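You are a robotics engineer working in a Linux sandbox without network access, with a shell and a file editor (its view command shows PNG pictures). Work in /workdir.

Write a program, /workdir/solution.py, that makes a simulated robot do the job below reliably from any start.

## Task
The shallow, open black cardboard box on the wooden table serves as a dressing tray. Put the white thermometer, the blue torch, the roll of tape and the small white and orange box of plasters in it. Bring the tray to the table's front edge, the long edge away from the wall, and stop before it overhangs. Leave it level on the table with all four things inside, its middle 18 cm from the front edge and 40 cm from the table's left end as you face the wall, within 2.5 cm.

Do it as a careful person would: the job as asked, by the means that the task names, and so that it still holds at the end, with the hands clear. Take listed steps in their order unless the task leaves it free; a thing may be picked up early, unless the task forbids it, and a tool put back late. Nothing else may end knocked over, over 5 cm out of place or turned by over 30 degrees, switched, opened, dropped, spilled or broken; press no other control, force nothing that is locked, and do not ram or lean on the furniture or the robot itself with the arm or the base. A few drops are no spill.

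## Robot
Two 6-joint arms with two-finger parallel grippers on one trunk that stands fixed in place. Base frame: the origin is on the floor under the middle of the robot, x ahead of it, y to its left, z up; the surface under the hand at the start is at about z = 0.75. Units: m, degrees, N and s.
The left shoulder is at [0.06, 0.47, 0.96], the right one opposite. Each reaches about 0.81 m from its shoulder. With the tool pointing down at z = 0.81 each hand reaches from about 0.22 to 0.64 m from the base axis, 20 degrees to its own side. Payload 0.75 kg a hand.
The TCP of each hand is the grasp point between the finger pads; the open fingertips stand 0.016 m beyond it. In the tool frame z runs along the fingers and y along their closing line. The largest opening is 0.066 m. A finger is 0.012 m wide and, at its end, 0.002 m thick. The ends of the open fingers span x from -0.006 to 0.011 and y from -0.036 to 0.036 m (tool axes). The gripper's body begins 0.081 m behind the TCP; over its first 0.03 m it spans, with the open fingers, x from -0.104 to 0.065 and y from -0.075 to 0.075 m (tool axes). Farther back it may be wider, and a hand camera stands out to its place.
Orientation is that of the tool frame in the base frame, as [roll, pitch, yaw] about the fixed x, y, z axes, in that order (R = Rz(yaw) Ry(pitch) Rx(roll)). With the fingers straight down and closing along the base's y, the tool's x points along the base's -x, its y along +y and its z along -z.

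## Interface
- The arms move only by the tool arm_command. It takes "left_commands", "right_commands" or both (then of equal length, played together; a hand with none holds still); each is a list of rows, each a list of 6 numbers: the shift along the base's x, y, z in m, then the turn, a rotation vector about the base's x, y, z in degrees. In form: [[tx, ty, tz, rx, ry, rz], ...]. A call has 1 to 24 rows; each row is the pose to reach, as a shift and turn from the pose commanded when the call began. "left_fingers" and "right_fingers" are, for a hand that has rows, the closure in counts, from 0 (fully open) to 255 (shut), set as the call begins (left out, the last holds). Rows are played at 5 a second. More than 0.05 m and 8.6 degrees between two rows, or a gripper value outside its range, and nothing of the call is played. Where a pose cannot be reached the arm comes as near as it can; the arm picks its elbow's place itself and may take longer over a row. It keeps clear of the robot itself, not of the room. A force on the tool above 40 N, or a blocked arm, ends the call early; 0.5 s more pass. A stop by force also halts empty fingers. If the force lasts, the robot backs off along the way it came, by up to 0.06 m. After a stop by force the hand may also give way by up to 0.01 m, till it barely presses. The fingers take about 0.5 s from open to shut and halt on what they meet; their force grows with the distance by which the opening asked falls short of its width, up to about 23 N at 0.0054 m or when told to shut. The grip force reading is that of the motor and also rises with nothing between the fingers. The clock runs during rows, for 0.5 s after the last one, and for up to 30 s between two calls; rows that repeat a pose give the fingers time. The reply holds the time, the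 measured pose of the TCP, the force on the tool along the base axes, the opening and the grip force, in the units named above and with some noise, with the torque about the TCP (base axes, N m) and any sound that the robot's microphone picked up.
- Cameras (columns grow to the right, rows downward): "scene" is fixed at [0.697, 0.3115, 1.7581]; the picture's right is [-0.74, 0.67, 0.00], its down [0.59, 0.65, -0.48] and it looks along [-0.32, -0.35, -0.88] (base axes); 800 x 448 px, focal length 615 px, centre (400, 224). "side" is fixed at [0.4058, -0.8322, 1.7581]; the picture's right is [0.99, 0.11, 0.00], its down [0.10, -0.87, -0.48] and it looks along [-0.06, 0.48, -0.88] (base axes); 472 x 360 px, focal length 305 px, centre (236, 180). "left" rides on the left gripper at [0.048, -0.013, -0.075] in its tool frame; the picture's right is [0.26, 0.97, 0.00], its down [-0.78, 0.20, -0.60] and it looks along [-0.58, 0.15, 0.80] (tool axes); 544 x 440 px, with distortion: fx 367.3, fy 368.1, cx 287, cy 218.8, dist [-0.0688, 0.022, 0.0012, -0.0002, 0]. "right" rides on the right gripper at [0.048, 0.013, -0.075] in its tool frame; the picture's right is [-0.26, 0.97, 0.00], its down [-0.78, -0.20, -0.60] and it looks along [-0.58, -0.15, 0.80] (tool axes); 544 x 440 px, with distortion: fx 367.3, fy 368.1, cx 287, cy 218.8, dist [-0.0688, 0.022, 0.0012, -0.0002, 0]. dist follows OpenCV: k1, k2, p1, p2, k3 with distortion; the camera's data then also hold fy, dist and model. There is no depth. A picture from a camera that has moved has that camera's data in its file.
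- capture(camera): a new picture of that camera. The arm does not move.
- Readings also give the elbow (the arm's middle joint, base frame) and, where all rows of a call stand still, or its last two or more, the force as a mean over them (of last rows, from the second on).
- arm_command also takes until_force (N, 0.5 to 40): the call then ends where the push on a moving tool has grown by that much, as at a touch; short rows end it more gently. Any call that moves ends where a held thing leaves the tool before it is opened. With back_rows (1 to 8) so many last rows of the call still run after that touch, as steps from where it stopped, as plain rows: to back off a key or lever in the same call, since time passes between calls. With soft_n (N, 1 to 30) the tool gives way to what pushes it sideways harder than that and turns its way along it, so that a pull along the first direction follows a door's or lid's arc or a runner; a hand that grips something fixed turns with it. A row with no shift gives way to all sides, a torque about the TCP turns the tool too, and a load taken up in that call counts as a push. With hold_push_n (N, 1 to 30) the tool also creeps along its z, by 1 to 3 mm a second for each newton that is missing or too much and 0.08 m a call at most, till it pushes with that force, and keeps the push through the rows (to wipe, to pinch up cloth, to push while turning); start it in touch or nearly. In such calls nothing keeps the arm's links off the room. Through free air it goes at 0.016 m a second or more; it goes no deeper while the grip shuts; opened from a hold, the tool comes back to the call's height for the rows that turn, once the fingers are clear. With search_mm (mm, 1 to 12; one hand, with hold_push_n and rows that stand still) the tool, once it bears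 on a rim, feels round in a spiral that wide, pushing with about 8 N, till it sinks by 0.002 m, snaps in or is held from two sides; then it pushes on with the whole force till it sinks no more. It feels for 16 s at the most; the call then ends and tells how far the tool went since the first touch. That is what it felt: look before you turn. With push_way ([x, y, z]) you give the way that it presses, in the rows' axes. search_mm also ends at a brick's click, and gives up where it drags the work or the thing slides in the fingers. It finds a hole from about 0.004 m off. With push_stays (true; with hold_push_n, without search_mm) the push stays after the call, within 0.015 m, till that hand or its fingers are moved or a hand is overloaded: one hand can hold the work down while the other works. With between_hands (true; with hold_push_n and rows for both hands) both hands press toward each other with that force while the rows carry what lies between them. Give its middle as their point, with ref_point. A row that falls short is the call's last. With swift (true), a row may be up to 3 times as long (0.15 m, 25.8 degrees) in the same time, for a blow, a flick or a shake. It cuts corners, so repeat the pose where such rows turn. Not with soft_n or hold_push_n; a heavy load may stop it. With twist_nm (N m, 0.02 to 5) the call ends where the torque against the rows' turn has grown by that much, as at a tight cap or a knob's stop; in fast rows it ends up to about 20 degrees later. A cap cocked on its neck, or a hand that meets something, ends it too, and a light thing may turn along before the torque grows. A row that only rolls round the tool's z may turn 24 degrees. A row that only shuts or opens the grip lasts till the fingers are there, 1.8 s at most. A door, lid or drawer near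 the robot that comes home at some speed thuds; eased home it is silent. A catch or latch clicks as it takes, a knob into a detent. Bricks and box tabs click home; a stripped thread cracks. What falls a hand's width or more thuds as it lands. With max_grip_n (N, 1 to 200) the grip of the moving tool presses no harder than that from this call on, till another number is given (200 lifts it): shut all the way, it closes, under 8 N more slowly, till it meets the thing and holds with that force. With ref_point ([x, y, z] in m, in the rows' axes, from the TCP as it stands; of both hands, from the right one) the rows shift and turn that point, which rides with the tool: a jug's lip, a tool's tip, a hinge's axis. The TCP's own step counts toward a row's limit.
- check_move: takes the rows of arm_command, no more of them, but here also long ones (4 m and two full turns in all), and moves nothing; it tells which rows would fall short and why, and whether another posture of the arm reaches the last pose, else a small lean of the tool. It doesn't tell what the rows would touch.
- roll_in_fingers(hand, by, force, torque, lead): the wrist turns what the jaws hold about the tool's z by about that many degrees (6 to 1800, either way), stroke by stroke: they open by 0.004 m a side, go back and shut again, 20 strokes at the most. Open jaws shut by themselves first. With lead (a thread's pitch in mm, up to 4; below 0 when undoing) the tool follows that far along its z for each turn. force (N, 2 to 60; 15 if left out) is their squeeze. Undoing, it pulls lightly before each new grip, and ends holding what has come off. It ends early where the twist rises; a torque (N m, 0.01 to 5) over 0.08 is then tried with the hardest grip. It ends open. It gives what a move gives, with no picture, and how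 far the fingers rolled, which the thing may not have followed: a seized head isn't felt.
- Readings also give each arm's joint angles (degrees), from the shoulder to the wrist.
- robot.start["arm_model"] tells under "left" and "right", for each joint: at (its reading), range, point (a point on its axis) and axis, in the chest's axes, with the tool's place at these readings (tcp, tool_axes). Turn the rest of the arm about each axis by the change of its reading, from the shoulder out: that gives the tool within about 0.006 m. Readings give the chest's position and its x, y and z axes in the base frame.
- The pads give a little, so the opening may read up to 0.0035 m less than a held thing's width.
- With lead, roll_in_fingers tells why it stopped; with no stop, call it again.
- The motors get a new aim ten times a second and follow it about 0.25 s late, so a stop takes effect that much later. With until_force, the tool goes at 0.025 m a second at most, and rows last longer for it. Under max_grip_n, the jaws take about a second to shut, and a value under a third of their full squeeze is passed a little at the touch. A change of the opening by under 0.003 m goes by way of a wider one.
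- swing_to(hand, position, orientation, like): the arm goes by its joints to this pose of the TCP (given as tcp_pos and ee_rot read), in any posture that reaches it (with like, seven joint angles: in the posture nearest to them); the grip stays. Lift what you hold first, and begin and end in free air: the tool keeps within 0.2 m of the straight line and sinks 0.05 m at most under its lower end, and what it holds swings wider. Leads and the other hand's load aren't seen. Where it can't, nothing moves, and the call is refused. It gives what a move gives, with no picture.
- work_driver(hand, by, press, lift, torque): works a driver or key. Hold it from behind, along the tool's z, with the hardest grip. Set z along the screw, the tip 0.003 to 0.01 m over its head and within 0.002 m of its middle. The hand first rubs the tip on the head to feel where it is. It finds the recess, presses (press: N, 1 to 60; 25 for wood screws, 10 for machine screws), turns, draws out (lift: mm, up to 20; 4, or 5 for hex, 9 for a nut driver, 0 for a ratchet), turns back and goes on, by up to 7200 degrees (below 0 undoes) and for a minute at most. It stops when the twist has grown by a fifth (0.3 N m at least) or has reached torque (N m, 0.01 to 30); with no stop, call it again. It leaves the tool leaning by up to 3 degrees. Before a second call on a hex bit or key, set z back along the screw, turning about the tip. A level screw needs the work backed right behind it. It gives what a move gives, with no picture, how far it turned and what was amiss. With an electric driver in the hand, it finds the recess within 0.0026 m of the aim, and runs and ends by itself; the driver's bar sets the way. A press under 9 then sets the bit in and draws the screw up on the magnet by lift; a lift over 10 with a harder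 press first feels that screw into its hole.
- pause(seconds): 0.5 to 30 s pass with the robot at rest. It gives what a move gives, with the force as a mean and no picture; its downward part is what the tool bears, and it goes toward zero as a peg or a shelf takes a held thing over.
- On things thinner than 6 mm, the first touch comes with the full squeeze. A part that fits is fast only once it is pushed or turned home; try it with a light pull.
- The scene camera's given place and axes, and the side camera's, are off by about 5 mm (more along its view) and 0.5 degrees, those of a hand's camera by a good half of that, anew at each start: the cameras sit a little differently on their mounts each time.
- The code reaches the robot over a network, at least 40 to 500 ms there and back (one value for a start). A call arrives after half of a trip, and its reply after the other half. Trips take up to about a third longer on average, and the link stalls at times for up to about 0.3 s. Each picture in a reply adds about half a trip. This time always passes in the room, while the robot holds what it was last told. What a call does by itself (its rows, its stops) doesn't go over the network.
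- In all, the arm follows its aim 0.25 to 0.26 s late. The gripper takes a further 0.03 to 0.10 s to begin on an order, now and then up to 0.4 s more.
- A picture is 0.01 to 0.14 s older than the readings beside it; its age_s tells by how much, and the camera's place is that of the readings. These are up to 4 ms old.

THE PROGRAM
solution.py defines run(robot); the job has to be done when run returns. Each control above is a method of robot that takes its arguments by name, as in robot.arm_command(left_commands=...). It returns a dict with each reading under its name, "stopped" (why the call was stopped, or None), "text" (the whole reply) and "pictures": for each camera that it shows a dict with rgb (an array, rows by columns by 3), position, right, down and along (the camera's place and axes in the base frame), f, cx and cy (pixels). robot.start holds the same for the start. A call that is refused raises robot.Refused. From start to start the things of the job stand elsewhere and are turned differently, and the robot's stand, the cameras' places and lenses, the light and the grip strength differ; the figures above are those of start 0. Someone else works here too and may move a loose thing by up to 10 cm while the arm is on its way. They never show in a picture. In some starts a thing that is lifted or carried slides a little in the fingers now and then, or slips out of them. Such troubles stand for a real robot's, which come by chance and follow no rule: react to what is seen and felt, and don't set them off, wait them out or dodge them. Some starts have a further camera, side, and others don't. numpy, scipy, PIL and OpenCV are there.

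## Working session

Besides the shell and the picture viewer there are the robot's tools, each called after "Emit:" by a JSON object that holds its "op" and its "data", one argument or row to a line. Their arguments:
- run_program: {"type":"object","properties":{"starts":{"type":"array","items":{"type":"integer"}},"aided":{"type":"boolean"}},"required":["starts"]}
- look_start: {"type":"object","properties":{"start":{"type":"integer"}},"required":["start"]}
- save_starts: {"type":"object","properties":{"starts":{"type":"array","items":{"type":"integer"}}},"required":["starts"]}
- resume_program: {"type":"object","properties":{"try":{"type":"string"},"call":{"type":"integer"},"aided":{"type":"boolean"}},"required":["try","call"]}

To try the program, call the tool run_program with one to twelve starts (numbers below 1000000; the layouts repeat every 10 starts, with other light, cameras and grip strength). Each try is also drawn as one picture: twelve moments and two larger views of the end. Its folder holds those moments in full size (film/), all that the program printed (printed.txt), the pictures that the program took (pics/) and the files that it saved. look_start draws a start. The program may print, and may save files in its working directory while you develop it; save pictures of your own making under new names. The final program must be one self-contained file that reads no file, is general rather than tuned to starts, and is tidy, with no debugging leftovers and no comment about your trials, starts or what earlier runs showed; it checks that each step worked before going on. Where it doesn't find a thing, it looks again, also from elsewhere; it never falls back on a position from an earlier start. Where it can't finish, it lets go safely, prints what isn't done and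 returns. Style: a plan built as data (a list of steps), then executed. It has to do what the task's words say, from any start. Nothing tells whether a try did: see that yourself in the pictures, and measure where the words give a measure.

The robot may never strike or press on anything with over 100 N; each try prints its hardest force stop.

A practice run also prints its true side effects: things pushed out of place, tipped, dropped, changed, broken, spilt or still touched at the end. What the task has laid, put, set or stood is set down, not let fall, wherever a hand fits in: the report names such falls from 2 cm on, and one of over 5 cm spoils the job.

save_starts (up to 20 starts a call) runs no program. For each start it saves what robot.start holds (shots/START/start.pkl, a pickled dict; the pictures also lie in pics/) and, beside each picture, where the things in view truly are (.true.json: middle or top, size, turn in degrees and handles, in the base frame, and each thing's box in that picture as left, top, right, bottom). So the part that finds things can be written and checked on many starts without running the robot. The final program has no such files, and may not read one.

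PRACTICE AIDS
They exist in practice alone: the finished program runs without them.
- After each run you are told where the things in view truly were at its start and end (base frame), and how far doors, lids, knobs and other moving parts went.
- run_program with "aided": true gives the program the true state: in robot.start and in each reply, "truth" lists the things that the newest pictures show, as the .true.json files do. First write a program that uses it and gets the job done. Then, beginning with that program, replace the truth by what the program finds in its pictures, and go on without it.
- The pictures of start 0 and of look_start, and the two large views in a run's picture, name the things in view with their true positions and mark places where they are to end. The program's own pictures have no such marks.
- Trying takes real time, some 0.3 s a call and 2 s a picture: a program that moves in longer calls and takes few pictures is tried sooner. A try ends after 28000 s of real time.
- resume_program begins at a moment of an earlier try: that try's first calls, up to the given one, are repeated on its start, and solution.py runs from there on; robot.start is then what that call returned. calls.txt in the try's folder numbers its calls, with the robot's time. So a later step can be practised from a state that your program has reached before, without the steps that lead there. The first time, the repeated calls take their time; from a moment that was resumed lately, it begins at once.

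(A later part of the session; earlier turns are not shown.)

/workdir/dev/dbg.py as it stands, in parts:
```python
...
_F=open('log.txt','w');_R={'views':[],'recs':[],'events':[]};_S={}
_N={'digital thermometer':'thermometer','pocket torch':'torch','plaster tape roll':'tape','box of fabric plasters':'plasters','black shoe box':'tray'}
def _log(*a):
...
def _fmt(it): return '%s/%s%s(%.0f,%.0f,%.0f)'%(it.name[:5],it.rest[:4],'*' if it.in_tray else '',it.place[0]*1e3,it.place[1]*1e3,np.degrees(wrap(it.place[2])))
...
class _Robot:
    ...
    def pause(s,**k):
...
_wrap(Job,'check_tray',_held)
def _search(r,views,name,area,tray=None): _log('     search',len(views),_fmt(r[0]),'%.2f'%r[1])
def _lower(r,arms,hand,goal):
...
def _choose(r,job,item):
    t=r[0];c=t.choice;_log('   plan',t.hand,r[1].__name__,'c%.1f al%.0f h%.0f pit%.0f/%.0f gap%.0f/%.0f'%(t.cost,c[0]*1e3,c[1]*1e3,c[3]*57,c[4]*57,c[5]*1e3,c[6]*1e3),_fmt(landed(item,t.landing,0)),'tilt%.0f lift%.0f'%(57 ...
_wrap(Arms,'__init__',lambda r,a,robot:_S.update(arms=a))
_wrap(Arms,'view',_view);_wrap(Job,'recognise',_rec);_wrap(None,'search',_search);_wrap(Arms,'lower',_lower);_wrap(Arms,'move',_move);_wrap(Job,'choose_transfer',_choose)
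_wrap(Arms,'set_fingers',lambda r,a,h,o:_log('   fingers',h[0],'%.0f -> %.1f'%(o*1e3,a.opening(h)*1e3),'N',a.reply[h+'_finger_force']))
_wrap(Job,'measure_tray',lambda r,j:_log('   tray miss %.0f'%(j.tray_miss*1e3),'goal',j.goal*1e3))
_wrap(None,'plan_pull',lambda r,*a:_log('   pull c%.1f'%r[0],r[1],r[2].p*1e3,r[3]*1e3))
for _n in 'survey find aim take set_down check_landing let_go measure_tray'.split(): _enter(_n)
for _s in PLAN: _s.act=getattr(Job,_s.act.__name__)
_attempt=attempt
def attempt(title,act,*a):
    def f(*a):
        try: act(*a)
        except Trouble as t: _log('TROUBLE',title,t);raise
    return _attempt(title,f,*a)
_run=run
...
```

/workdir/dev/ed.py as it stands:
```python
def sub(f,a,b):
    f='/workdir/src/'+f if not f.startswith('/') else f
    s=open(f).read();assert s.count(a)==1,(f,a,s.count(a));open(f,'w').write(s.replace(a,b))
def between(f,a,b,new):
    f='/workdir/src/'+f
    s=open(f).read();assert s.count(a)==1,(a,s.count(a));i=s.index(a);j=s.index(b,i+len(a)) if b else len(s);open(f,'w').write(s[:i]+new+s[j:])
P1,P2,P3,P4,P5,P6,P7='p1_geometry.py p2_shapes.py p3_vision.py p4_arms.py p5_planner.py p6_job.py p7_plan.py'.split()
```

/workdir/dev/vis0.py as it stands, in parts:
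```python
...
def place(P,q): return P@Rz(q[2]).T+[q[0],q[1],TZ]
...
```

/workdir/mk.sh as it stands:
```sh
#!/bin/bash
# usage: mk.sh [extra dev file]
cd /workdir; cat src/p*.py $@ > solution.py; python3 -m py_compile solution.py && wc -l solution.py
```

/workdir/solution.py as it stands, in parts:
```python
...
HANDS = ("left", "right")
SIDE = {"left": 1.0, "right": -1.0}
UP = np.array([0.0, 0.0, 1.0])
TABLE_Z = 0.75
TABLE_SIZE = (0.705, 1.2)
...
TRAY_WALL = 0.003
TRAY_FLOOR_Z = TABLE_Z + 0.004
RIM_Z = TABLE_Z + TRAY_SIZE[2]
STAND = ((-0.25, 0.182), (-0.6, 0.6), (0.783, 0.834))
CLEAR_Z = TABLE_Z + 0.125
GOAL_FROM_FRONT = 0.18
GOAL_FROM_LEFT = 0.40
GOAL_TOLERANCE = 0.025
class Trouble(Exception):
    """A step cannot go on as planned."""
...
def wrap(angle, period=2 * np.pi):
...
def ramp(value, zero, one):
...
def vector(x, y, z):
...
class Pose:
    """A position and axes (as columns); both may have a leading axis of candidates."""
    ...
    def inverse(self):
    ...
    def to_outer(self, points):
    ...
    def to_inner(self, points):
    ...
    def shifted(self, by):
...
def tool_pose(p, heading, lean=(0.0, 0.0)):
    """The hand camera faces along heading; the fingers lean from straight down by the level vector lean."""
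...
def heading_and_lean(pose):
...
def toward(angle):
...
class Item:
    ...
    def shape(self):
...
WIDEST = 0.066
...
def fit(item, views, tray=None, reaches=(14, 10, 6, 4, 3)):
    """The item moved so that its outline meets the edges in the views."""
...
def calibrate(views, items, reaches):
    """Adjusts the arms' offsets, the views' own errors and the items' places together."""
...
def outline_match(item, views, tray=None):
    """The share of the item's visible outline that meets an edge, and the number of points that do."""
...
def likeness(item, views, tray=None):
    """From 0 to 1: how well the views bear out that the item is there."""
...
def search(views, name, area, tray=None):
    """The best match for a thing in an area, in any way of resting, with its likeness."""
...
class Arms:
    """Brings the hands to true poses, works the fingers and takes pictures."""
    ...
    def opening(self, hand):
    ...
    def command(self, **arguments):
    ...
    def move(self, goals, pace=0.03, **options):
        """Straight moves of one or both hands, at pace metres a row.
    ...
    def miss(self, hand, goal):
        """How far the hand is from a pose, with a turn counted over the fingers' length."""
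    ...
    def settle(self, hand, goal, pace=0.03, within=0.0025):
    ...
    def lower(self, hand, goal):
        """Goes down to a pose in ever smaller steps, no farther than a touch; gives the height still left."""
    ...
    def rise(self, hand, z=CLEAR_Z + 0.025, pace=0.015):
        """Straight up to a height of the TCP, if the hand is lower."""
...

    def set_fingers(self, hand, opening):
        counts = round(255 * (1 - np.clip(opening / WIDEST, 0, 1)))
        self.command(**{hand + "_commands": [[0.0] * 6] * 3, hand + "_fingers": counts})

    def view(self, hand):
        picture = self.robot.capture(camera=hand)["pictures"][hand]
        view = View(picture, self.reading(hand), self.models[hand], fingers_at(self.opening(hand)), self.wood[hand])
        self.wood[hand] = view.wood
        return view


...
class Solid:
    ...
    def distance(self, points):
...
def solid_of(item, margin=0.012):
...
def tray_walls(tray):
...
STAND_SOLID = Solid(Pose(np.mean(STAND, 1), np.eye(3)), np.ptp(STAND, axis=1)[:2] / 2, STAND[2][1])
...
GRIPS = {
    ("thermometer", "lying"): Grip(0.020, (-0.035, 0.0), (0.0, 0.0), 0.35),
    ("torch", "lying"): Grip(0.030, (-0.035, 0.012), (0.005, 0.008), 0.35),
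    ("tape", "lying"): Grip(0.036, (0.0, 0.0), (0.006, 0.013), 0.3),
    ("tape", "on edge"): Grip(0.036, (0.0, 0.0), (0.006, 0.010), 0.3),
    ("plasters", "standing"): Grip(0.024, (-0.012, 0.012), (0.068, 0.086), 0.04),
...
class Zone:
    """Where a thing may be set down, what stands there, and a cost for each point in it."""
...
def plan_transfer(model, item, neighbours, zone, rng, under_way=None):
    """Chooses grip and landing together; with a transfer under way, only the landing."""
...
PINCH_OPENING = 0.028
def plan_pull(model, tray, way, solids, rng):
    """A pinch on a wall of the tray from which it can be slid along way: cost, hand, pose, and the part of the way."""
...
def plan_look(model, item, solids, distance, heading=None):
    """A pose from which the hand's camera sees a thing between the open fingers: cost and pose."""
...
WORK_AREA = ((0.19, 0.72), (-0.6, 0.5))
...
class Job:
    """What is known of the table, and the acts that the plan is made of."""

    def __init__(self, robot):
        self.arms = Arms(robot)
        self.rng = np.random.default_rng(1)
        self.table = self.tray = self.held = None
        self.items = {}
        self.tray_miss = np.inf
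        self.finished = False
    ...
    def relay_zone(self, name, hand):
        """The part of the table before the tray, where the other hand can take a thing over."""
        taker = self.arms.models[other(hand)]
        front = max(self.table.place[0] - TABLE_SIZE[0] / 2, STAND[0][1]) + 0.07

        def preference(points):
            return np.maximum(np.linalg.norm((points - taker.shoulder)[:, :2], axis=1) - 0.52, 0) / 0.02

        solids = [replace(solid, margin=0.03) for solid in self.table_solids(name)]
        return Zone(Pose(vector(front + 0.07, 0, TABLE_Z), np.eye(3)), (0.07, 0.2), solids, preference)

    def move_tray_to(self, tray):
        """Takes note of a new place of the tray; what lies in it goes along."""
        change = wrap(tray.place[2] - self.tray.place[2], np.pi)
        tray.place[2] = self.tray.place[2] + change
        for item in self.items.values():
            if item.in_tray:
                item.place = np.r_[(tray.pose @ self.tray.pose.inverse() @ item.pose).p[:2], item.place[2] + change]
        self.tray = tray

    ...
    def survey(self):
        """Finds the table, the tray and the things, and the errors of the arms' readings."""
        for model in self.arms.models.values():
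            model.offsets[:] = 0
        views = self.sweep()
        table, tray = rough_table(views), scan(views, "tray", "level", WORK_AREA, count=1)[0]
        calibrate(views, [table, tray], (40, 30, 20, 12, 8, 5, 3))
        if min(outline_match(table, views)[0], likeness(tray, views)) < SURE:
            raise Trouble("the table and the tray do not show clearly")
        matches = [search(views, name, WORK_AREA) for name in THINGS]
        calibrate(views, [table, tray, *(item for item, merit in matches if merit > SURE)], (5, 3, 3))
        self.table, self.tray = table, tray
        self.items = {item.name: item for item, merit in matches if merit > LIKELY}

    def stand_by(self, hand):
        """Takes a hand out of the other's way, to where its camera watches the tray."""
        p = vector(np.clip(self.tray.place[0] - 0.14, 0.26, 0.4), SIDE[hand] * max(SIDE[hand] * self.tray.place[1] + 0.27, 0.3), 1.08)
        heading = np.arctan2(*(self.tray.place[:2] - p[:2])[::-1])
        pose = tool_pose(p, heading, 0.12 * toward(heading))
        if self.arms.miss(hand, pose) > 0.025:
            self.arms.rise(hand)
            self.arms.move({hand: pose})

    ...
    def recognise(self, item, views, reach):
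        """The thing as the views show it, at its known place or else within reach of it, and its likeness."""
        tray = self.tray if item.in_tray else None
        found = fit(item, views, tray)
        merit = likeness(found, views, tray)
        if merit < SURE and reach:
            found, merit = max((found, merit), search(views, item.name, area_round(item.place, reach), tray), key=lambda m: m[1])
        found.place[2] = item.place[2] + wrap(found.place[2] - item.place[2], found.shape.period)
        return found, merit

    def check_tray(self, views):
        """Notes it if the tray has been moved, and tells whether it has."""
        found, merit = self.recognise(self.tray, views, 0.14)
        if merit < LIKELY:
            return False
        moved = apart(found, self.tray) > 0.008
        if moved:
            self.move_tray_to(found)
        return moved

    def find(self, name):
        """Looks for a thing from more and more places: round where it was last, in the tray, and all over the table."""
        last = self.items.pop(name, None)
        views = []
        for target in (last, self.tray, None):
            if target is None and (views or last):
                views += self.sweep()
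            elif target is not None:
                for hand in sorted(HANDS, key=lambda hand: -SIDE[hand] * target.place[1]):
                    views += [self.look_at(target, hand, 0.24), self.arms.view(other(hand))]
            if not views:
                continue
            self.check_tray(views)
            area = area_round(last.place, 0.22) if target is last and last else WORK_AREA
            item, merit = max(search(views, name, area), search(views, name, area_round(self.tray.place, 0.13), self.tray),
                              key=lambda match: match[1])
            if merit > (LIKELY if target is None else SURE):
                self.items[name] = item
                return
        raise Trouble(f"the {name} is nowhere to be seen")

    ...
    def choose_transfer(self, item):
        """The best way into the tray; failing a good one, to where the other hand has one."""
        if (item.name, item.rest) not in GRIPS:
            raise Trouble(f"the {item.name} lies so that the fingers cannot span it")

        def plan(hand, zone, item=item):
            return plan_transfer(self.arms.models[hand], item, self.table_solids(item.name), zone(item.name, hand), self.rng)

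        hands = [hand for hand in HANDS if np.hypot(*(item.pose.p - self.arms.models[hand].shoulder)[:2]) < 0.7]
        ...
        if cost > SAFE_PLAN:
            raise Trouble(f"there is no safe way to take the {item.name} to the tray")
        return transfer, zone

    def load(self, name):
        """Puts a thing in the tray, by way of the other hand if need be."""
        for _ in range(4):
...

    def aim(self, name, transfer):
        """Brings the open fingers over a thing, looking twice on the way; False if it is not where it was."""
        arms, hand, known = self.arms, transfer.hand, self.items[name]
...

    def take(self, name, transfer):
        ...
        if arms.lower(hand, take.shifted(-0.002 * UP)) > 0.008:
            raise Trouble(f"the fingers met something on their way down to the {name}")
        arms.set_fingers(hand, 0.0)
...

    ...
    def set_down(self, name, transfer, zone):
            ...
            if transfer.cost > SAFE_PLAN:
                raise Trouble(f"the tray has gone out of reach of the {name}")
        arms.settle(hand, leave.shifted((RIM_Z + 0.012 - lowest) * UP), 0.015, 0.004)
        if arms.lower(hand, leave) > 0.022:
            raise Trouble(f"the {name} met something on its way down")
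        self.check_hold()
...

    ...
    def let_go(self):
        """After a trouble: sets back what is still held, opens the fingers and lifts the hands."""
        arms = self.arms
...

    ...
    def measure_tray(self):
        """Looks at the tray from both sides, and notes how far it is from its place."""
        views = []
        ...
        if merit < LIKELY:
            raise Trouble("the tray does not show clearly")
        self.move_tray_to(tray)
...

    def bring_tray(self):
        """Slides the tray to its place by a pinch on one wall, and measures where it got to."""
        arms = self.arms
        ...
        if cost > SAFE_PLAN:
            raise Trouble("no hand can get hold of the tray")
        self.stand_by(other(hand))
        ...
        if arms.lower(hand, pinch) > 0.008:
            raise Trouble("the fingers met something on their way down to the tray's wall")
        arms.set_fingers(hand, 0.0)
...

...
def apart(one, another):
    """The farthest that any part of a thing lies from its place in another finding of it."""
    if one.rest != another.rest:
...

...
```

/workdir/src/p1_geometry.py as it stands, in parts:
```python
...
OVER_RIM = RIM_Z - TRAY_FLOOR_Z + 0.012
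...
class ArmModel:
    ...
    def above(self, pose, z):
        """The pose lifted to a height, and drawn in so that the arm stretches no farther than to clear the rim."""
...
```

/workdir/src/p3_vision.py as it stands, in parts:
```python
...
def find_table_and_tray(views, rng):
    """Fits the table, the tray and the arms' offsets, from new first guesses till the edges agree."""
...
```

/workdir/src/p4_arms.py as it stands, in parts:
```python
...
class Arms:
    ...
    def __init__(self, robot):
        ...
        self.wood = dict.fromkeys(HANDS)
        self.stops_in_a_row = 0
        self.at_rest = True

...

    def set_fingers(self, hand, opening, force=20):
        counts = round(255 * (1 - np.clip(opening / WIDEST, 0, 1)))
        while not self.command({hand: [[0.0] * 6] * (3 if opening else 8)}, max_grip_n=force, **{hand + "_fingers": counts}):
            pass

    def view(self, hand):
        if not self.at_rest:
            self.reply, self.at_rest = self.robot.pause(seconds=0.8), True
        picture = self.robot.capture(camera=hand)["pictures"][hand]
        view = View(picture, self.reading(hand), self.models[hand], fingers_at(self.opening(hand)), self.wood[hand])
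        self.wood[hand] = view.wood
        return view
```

```bash
cd /workdir/dev && cat > ../src/p6_job.py <<'EOF'


# ---------------------------------------------------------------- the job

THINGS = ("thermometer", "torch", "tape", "plasters")
SURVEY = ((0.34, 0.18, 1.06, 75, 0), (0.27, 0.19, 1.10, 0, -15), (0.27, 0.27, 1.06, -35, 5),
          (0.33, 0.38, 1.06, -90, -5), (0.44, 0.27, 1.03, -135, -10))
SURE, LIKELY, FAINT = 0.6, 0.4, 0.25
GOOD_PLAN, SAFE_PLAN = 2.5, 12.0
EMPTY_GRIP = 0.0012


def other(hand):
    return HANDS[1 - HANDS.index(hand)]


def area_round(point, reach):
    middle = np.clip(point[:2], *np.transpose(WORK_AREA))
    return [(max(value - reach, low), min(value + reach, high)) for value, (low, high) in zip(middle, WORK_AREA)]


def apart(one, another):
    """The farthest that any part of a thing lies from its place in another finding of it."""
    if one.rest != another.rest:
        return np.inf
    swing = abs(wrap(one.place[2] - another.place[2], one.shape.period)) * one.shape.high[0]
    return np.linalg.norm(one.place[:2] - another.place[:2]) + swing


class Job:
    """What is known of the table, and the acts that the plan is made of."""

    def __init__(self, robot):
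        self.arms = Arms(robot)
        self.rng = np.random.default_rng(1)
        self.table = self.tray = self.held = None
        self.items = {}
        self.lost = set(THINGS)
        self.snags = []
        self.sweep_turns = itertools.cycle((0, 15, -15))
        self.tray_miss = np.inf
        self.finished = False

    # -------- what is known

    @property
    def goal(self):
        return self.table.pose.to_outer(vector(GOAL_FROM_FRONT - TABLE_SIZE[0] / 2, TABLE_SIZE[1] / 2 - GOAL_FROM_LEFT, 0))[0]

    def is_found(self, name):
        return name not in self.lost

    def is_loaded(self, name):
        return self.is_found(name) and self.items[name].in_tray

    def note(self, item):
        self.items[item.name] = item
        self.lost.discard(item.name)

    def landed(self, item, pose):
        """The thing as it would rest if it were let go in this pose."""
        inside = solid_of(self.tray).distance(pose.p * [1, 1, 0] + TABLE_Z * UP)[0] < 0
        return replace(item, place=np.r_[pose.p[:2], np.arctan2(pose.axes[1, 0], pose.axes[0, 0])],
                       floor=TRAY_FLOOR_Z if inside else TABLE_Z)

    def table_solids(self, but=None):
        things = [solid_of(item) for item in self.items.values() if item.name != but]
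        return [solid_of(self.tray), STAND_SOLID, *things]

    def tray_solids(self, but=None):
        things = [item for item in self.items.values() if item.name != but and (item.in_tray or item.shape.high[2] > 0.06)]
        return [tray_walls(self.tray), *(solid_of(item, 0.009) for item in things)]

    def tray_zone(self, name, hand):
        """Each hand fills its own end of the tray first, and keeps off spots where something has been in the way."""
        def preference(points):
            local = self.tray.pose.to_inner(points)
            snagged = sum(3 * ramp(np.linalg.norm((local - snag)[:, :2], axis=1), 0.06, 0) for snag in self.snags)
            return snagged - 4 * SIDE[hand] * (points[:, 1] - self.tray.place[1]) + 0.3

        return Zone(self.tray.pose.shifted((TRAY_FLOOR_Z - TABLE_Z) * UP), (0.11, 0.055), self.tray_solids(name), preference)

    def relay_zone(self, name, hand):
        """The part of the table before the tray, where the other hand can take a thing over."""
        taker = self.arms.models[other(hand)]
        front = max(self.table.place[0] - TABLE_SIZE[0] / 2, STAND[0][1]) + 0.07

        def preference(points):
            return np.maximum(np.linalg.norm((points - taker.shoulder)[:, :2], axis=1) - 0.52, 0) / 0.02

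        solids = [replace(solid, margin=0.03) for solid in self.table_solids(name)]
        return Zone(Pose(vector(front + 0.07, 0, TABLE_Z), np.eye(3)), (0.07, 0.2), solids, preference)

    def move_tray_to(self, tray):
        """Takes note of a new place of the tray; what lies in it goes along."""
        change = wrap(tray.place[2] - self.tray.place[2], np.pi)
        tray.place[2] = self.tray.place[2] + change
        for item in self.items.values():
            if item.in_tray:
                item.place = np.r_[(tray.pose @ self.tray.pose.inverse() @ item.pose).p[:2], item.place[2] + change]
        self.tray = tray

    # -------- looking

    def sweep(self):
        """Pictures of the whole table from both hands, turned a little differently each time."""
        views, extra = [], next(self.sweep_turns)
        for x, y, z, heading, tilt in SURVEY:
            headings = {hand: SIDE[hand] * np.radians(heading + extra) for hand in HANDS}
            self.arms.move({hand: tool_pose([x, SIDE[hand] * y - 0.02, z], angle, np.radians(tilt) * toward(angle))
                            for hand, angle in headings.items()})
            views += [self.arms.view(hand) for hand in HANDS]
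        return views

    def survey(self):
        """Finds the table, the tray and the things, and the errors of the arms' readings."""
        views = self.sweep()
        self.table, self.tray = find_table_and_tray(views, self.rng)
        matches = [search(views, name, WORK_AREA, self.tray) for name in THINGS]
        calibrate(views, [self.table, self.tray, *(item for item, merit in matches if merit > SURE)], (5, 3, 3))
        self.items = {item.name: item for item, merit in matches if merit > FAINT}
        self.lost = {item.name for item, merit in matches if merit < SURE}

    def stand_by(self, hand):
        """Takes a hand out of the other's way, to where its camera watches the tray."""
        x, y, _ = self.tray.place
        p = vector(np.clip(x - 0.14, 0.26, 0.4), SIDE[hand] * max(SIDE[hand] * y + 0.27, 0.3), 1.08)
        heading = np.arctan2(y - p[1], x - p[0])
        pose = tool_pose(p, heading, 0.12 * toward(heading))
        if self.arms.miss(hand, pose) > 0.025:
            self.arms.rise(hand)
            self.arms.move({hand: pose})

    def look_at(self, item, hand, distance, heading=None):
        """A view of a thing from one hand, and one of the tray from the other."""
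        solids = self.tray_solids(item.name) if item.in_tray else self.table_solids(item.name)[item.name == "tray":]
        self.stand_by(other(hand))
        self.arms.rise(hand)
        if self.arms.opening(hand) < WIDEST - 0.004:
            self.arms.set_fingers(hand, WIDEST)
        self.arms.move({hand: plan_look(self.arms.models[hand], item, solids, distance, heading)[1]})
        return [self.arms.view(hand), self.arms.view(other(hand))]

    def look_from_both_sides(self, item):
        hands = sorted(HANDS, key=lambda hand: -SIDE[hand] * item.place[1])
        return [view for hand in hands for view in self.look_at(item, hand, 0.26)]

    def recognise(self, item, views, reach):
        """The thing as the views show it, at its known place or else within reach of it, and its likeness."""
        holder = self.tray if item.in_tray else None
        found = fit(item, views, holder)
        merit = likeness(found, views, holder)
        if merit < SURE and reach:
            tray = None if item.name == "tray" else self.tray
            rival, rival_merit = search(views, item.name, area_round(item.place, reach), tray, item.in_tray)
            if rival_merit > merit + 0.2 * item.in_tray:
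                found, merit = rival, rival_merit
        found.place[2] = item.place[2] + wrap(found.place[2] - item.place[2], found.shape.period)
        return found, merit

    def check_tray(self, views):
        """Notes it if the tray has been moved, and tells whether it has."""
        found, merit = self.recognise(self.tray, views, 0.14)
        moved = merit > LIKELY and apart(found, self.tray) > 0.008
        if moved:
            self.move_tray_to(found)
        return moved

    def review(self, name, views):
        """Notes where the views show a thing that has been set down, and tells whether they do show it."""
        known = self.items[name]
        found, merit = self.recognise(known, views, 0.15)
        if merit < (FAINT if apart(found, known) < 0.02 else LIKELY):
            found, merit = search(views, name, area_round(known.place, 0.25), self.tray)
            if merit < SURE:
                return False
        self.note(found)
        return True

    def find(self, name):
        """Looks for a thing from more and more places: round where it was last, in the tray, and all over the table."""
        last = self.items.get(name, self.tray)
        views = []
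        for target, area, enough in ((last, area_round(last.place, 0.22), SURE), (self.tray, WORK_AREA, SURE),
                                     (None, WORK_AREA, LIKELY)):
            views += self.look_from_both_sides(target) if target else self.sweep()
            self.check_tray(views)
            outside, merit = search(views, name, area, self.tray)
            inside, inner_merit = search(views, name, area_round(self.tray.place, 0.13), self.tray, inside=True)
            if max(merit, inner_merit) > enough:
                return self.note(outside if merit > inner_merit else inside)
        raise Trouble(f"the {name} is nowhere to be seen")

    # -------- loading

    def choose_transfer(self, item):
        """The best way into the tray; failing a good one, to where the other hand has one."""
        if (item.name, item.rest) not in GRIPS:
            raise Trouble(f"the {item.name} lies so that the fingers cannot span it")

        def plan(hand, zone, item=item):
            return plan_transfer(self.arms.models[hand], item, self.table_solids(item.name), zone(item.name, hand), self.rng)

        hands = [hand for hand in HANDS if np.hypot(*(item.pose.p - self.arms.models[hand].shoulder)[:2]) < 0.7]
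        options = [(transfer.cost, transfer, self.tray_zone) for transfer in (plan(hand, self.tray_zone) for hand in hands)]
        if hands and min(cost for cost, _, _ in options) > GOOD_PLAN:
            for hand in hands:
                first = plan(hand, self.relay_zone)
                second = plan(other(hand), self.tray_zone, self.landed(item, first.landing))
                options.append((first.cost + second.cost + 1.5, first, self.relay_zone))
        cost, transfer, zone = min(options, key=lambda option: option[0], default=(np.inf, None, None))
        if cost > SAFE_PLAN:
            raise Trouble(f"there is no safe way to take the {item.name} to the tray")
        return transfer, zone

    def load(self, name):
        """Puts a thing in the tray, by way of the other hand if need be."""
        for _ in range(4):
            if not self.is_found(name) or self.is_loaded(name):
                return
            transfer, zone = self.choose_transfer(self.items[name])
            if self.aim(name, transfer):
                self.take(name, transfer)
                self.set_down(name, transfer, zone)
                self.check_landing(name, transfer.hand)

    def aim(self, name, transfer):
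        """Brings the open fingers over a thing, looking twice on the way; False if it is not where it was."""
        arms, hand, known = self.arms, transfer.hand, self.items[name]
        views = self.look_at(known, hand, 0.15, heading_and_lean(known.pose @ transfer.hold)[0])
        tray_moved = self.check_tray(views)
        item, merit = self.recognise(known, views[:1], 0.14)
        if merit < LIKELY:
            self.lost.add(name)
            self.find(name)
            return False
        self.note(item)
        if tray_moved or apart(item, known) > 0.012:
            return False
        take = item.pose @ transfer.hold
        arms.set_fingers(hand, transfer.openings[0])
        arms.move({hand: arms.models[hand].above(take, max(CLEAR_Z + 0.02, take.p[2] + 0.05))})
        arms.settle(hand, take.shifted((item.shape.high[2] + 0.034 - transfer.hold.p[2]) * UP), 0.015, 0.005)
        views = [arms.view(hand)]
        near = self.recognise(item, views, 0)[0]
        if outline_match(near, views)[0] < 0.3 or apart(near, item) > 0.012:
            arms.rise(hand)
            return False
        self.note(replace(near, place=(near.place + item.place) / 2))
        return True

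    def take(self, name, transfer):
        arms, hand, item = self.arms, transfer.hand, self.items[name]
        grip = GRIPS[name, item.rest]
        if arms.lower(hand, item.pose @ transfer.hold) > 0.008:
            raise Trouble(f"the fingers met something on their way down to the {name}")
        self.held = item, transfer
        arms.set_fingers(hand, 0.0, grip.force)
        self.held = item, replace(transfer, hold=item.pose.inverse() @ arms.pose(hand))
        if abs(arms.opening(hand) - grip.width) > 0.009:
            raise Trouble(f"the fingers have missed the {name}")
        arms.rise(hand, CLEAR_Z + transfer.hold.p[2] + 0.005)
        self.check_hold()

    def check_hold(self):
        item, transfer = self.held
        if self.arms.opening(transfer.hand) < EMPTY_GRIP:
            raise Trouble(f"the {item.name} has slipped out")

    def set_down(self, name, transfer, zone):
        arms, hand, (item, holding) = self.arms, transfer.hand, self.held
        for _ in range(3):
            leave = transfer.landing @ holding.hold
            hang = max(leave.p[2] - transfer.landing.to_outer(item.shape.corners)[:, 2].min(), 0.02)
            arms.move({hand: arms.models[hand].above(leave, CLEAR_Z + 0.005 + hang)}, 0.02)
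            if not self.check_tray([arms.view(other(hand))]):
                break
            transfer = plan_transfer(arms.models[hand], item, [], zone(name, hand), self.rng, transfer)
            if transfer.cost > SAFE_PLAN:
                raise Trouble(f"the tray has gone out of reach of the {name}")
        arms.settle(hand, leave.shifted((RIM_Z + 0.012 + hang - leave.p[2]) * UP), 0.015, 0.004)
        if arms.lower(hand, leave) > 0.018:
            self.snags.append(self.tray.pose.to_inner(transfer.landing.p[None])[0])
            self.let_go()
            self.review_tray(self.look_from_both_sides(self.tray))
            raise Trouble(f"the {name} met something on its way down")
        self.check_hold()
        self.release(transfer.openings[1])

    def release(self, opening):
        item, transfer = self.held
        self.note(self.landed(item, self.arms.pose(transfer.hand) @ transfer.hold.inverse()))
        self.arms.set_fingers(transfer.hand, opening)
        self.held = None
        self.arms.rise(transfer.hand, pace=0.01)

    def check_landing(self, name, hand):
        """A thing that was set on the tray's floor counts as there even if others hide it, unless it shows outside."""
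        views = []
        for looker in (hand, other(hand)):
            views += self.look_at(self.items[name], looker, 0.2, heading_and_lean(self.arms.pose(looker))[0])
            if self.review(name, views):
                return
        if not self.items[name].in_tray:
            self.lost.add(name)

    def review_tray(self, views):
        self.check_tray(views)
        for name in filter(self.is_loaded, THINGS):
            self.review(name, views)

    def let_go(self):
        """After a trouble: sets back what is still held, opens the fingers and lifts the hands."""
        arms = self.arms
        arms.wait(1.5)
        if self.held:
            item, transfer = self.held
            hand, back = transfer.hand, item.pose @ transfer.hold
            if arms.opening(hand) > EMPTY_GRIP:
                if np.linalg.norm((arms.pose(hand).p - back.p)[:2]) > 0.015:
                    height = CLEAR_Z + transfer.hold.p[2] + 0.005
                    arms.rise(hand, height)
                    arms.move({hand: arms.models[hand].above(back, height)}, 0.02)
                    arms.settle(hand, back.shifted(OVER_RIM * UP), 0.015, 0.004)
                arms.lower(hand, back)
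            self.release(transfer.openings[0])
            self.lost.add(item.name)
        for hand in HANDS:
            if arms.squeezing[hand]:
                arms.set_fingers(hand, arms.opening(hand) + PINCH_OPENING)
            arms.rise(hand)

    # -------- bringing the tray

    def measure_tray(self):
        """Looks at the tray from both sides, and notes how far it is from its place."""
        tray, merit = self.recognise(self.tray, self.look_from_both_sides(self.tray), 0.25)
        if merit < LIKELY:
            raise Trouble("the tray does not show clearly")
        self.move_tray_to(tray)
        self.tray_miss = np.linalg.norm(self.goal - tray.pose.p)

    def bring_tray(self):
        """Slides the tray to its place by a pinch on one wall, and measures where it got to."""
        arms = self.arms
        if np.isinf(self.tray_miss):
            self.measure_tray()
        if self.tray_miss < GOAL_TOLERANCE / 3:
            return
        self.tray_miss = np.inf
        solids = [solid_of(item) for item in self.items.values()]
        cost, hand, pinch, way = min((plan_pull(model, self.tray, self.goal - self.tray.pose.p, solids, self.rng)
                                      for model in arms.models.values()), key=lambda plan: plan[0])
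        if cost > SAFE_PLAN:
            raise Trouble("no hand can get hold of the tray")
        self.stand_by(other(hand))
        arms.set_fingers(hand, PINCH_OPENING)
        arms.move({hand: arms.models[hand].above(pinch, pinch.p[2] + 0.09)})
        arms.settle(hand, pinch.shifted(0.042 * UP), 0.015, 0.004)
        if self.check_tray([arms.view(other(hand))]):
            raise Trouble("the tray has been moved")
        if arms.lower(hand, pinch) > 0.008:
            raise Trouble("the fingers met something on their way down to the tray's wall")
        arms.set_fingers(hand, 0.0)
        pinch, first = pinch.shifted((arms.pose(hand).p[2] - pinch.p[2]) * UP), self.tray
        for part in [*np.linspace(0, 1, int(np.linalg.norm(way) / 0.02) + 2)[1:], 1]:
            if not EMPTY_GRIP < arms.opening(hand) < TRAY_WALL + 0.004:
                raise Trouble("the tray's wall is not between the fingers")
            arms.move({hand: pinch.shifted(part * way)}, 0.005)
            self.move_tray_to(replace(first, place=first.place + part * way))
        arms.set_fingers(hand, PINCH_OPENING)
        arms.rise(hand, pace=0.01)
        self.measure_tray()

    def withdraw(self):
        """Takes the hands away, and sees from there that all has stayed as it should."""
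        for hand in HANDS:
            self.stand_by(hand)
        self.review_tray([self.arms.view(hand) for hand in HANDS])
        if np.linalg.norm(self.goal - self.tray.pose.p) > 0.8 * GOAL_TOLERANCE:
            self.tray_miss = np.inf
        self.finished = np.isfinite(self.tray_miss) and all(map(self.is_loaded, THINGS))
EOF
cat > ../src/p7_plan.py <<'EOF'


# ---------------------------------------------------------------- the plan

@dataclass(eq=False)
class Step:
    """An act and the test that it has worked. Steps of one stage may be done in any order."""
    stage: int
    title: str
    act: Callable
    done: Callable
    arguments: tuple = ()
    tries: int = 4


PLAN = [
    Step(1, "survey the table", Job.survey, lambda job: job.table is not None),
    *(Step(2, f"find the {name}", Job.find, Job.is_found, (name,), tries=3) for name in THINGS),
    *(Step(2, f"put the {name} in the tray", Job.load, Job.is_loaded, (name,), tries=6) for name in THINGS),
    Step(3, "bring the tray to its place", Job.bring_tray, lambda job: job.tray_miss < GOAL_TOLERANCE / 2, tries=8),
    Step(4, "take the hands away", Job.withdraw, lambda job: job.finished),
]
MOST_ATTEMPTS = 60


def attempt(robot, title, act, *arguments):
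    try:
        act(*arguments)
        return True
    except (Trouble, robot.Refused) as trouble:
        print(f"{title}: {trouble}")
        return False


def run(robot):
    job = Job(robot)
    failures = dict.fromkeys(PLAN, 0)
    for _ in range(MOST_ATTEMPTS):
        pending = [step for step in PLAN if not step.done(job, *step.arguments)]
        if not pending:
            print("Done: all four things are in the tray, and the tray is at its place.")
            return
        open_steps = [step for step in pending if step.stage == pending[0].stage and failures[step] < step.tries]
        if not open_steps:
            break
        step = min(open_steps, key=failures.get)
        if not attempt(robot, step.title, step.act, job, *step.arguments):
            any(attempt(robot, "let go", job.let_go) for _ in range(3))
        failures[step] = 0 if step.done(job, *step.arguments) else failures[step] + 1
    print("Not done:", "; ".join(step.title for step in PLAN if not step.done(job, *step.arguments)))
EOF
python3 - <<'EOF'
from ed import *
sub(P5,"(-0.035, 0.0), (0.0, 0.0), 0.35)","(-0.035, 0.0), (-0.002, -0.002), 0.35)")
sub(P4,"""        self.stops_in_a_row = 0
""","""        self.squeezing = dict.fromkeys(HANDS, False)
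        self.stops_in_a_row = 0
""")
between(P4,"    def set_fingers","        picture =",'''    def set_fingers(self, hand, opening, force=20):
        """Opens the fingers so far, or with an opening of nil shuts them on a thing with that force."""
        counts = round(255 * (1 - np.clip(opening / WIDEST, 0, 1)))
        self.squeezing[hand] = not opening
        while not self.command({hand: [[0.0] * 6] * (3 if opening else 8)}, max_grip_n=force, **{hand + "_fingers": counts}):
            pass

    def wait(self, seconds):
        self.reply, self.at_rest = self.robot.pause(seconds=seconds), True

    def view(self, hand):
        if not self.at_rest:
            self.wait(0.8)
''')
D='/workdir/dev/dbg.py'
sub(D,"def _search(r,views,name,area,tray=None):","def _search(r,views,name,*a,**k):")
sub(D,"_fmt(landed(item,t.landing,0))","_fmt(job.landed(item,t.landing))")
sub(D,"lambda r,a,h,o:","lambda r,a,h,o,*f:")
sub(D,"""def attempt(title,act,*a):
    def f(*a):
        try: act(*a)
        except Trouble as t: _log('TROUBLE',title,t);raise
    return _attempt(title,f,*a)""","""def attempt(robot,title,act,*a):
    def f(*a):
        try: act(*a)
        except (Trouble,robot.Refused) as t: _log('TROUBLE',title,t);raise
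    return _attempt(robot,title,f,*a)""")
sub(D,"let_go measure_tray'","let_go measure_tray withdraw'")
EOF
cd ..; ./mk.sh dev/dbg.py; python3 -m pyflakes solution.py 2>/dev/null | head
```

```text
1483 solution.py
```

Emit:
{"op": "run_program", "data": {
  "starts": [18],
  "aided": true
}}

```text
start 18: the program ran to its end; ended at 528 s after 401 calls; force stops 0; side effects: none; picture: runs/010_start18/film.png
truly, at the start (base frame, m): digital thermometer middle [0.287, -0.335, 0.755], turned 85.0 degrees; shoe box top [0.485, 0.09, 0.754], turned -90.0 degrees; pocket torch middle [0.273, 0.341, 0.767], turned 128.0 degrees; plaster tape roll middle [0.375, -0.293, 0.762], turned -126.0 degrees; box of fabric plasters middle [0.35, -0.124, 0.802], turned 87.0 degrees; black shoe box middle [0.485, 0.09, 0.792], turned -90.0 degrees; table front strip top [0.272, -0.2, 0.75], turned -90.0 degrees; long gauze roll middle [0.619, 0.14, 0.763]; short gauze roll middle [0.652, 0.092, 0.764]; long wrapped bandage middle [0.466, -0.216, 0.762]; red latch middle [0.66, -0.063, 0.848], turned to 0.0 degrees (shut 0.0, open 70.0); thermometer button middle [0.283, -0.388, 0.762], slid to -0.0 (shut 0.0, open 0.001); lift-out tray middle [0.754, -0.006, 0.831], turned -89.0 degrees; first-aid box lid middle [0.754, -0.061, 0.88], turned to -0.0 degrees (shut 0.0, open 90.0)
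truly, at the end (base frame, m): digital thermometer middle [0.322, 0.066, 0.759], turned 132.0 degrees; shoe box top [0.327, 0.004, 0.754], turned -90.0 degrees; pocket torch middle [0.33, -0.024, 0.771], turned -175.0 degrees; plaster tape roll middle [0.308, 0.019, 0.766], turned 94.0 degrees; box of fabric plasters middle [0.31, -0.076, 0.806], turned 47.0 degrees; black shoe box middle [0.327, 0.004, 0.792], turned -90.0 degrees; table front strip top [0.272, -0.2, 0.75], turned -90.0 degrees; long wrapped bandage middle [0.466, -0.216, 0.762]; torch switch middle [0.327, -0.023, 0.788], slid to -0.0 (shut 0.0, open 0.008); clear case lid middle [0.509, -0.448, 0.778], turned to -0.0 degrees (shut 0.0, open 95.0); paper scrap middle [0.528, -0.333, 0.754]; thermometer button middle [0.358, 0.026, 0.766], slid to -0.0 (shut 0.0, open 0.001); iodine swab sachet middle [0.52, -0.431, 0.758]; clear plastic case middle [0.509, -0.448, 0.761], turned -118.0 degrees; alcohol swab sachet middle [0.525, -0.425, 0.756]; alcohol swab sachet middle [0.496, -0.473, 0.756]
truly, parts that move: red latch turns from 0 (shut) to 70 (open) degrees: 0 at the start, 0 to 0 on the way, 0 at the end; thermometer button slides from 0 (shut) to 1 (open) mm: -0 at the start, -0 to -0 on the way, -0 at the end; first-aid box lid turns from 0 (shut) to 90 (open) degrees: -0 at the start, -0 to -0 on the way, -0 at the end; clear case lid turns from 0 (shut) to 95 (open) degrees: -0 at the start, -0 to -0 on the way, -0 at the end; torch switch slides from 0 (shut) to 8 (open) mm: 0 at the start, 0 to 0 on the way, -0 at the end; red carry handle turns from 0 (shut) to 90 (open) degrees: -0 at the start, -0 to -0 on the way, -0 at the end
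put the torch in the tray: a move was stopped (stopped in row 10 (left hand): the held thing left the tool; the commanded pose is now the measured one)
Done: all four things are in the tray, and the tray is at its place.
```

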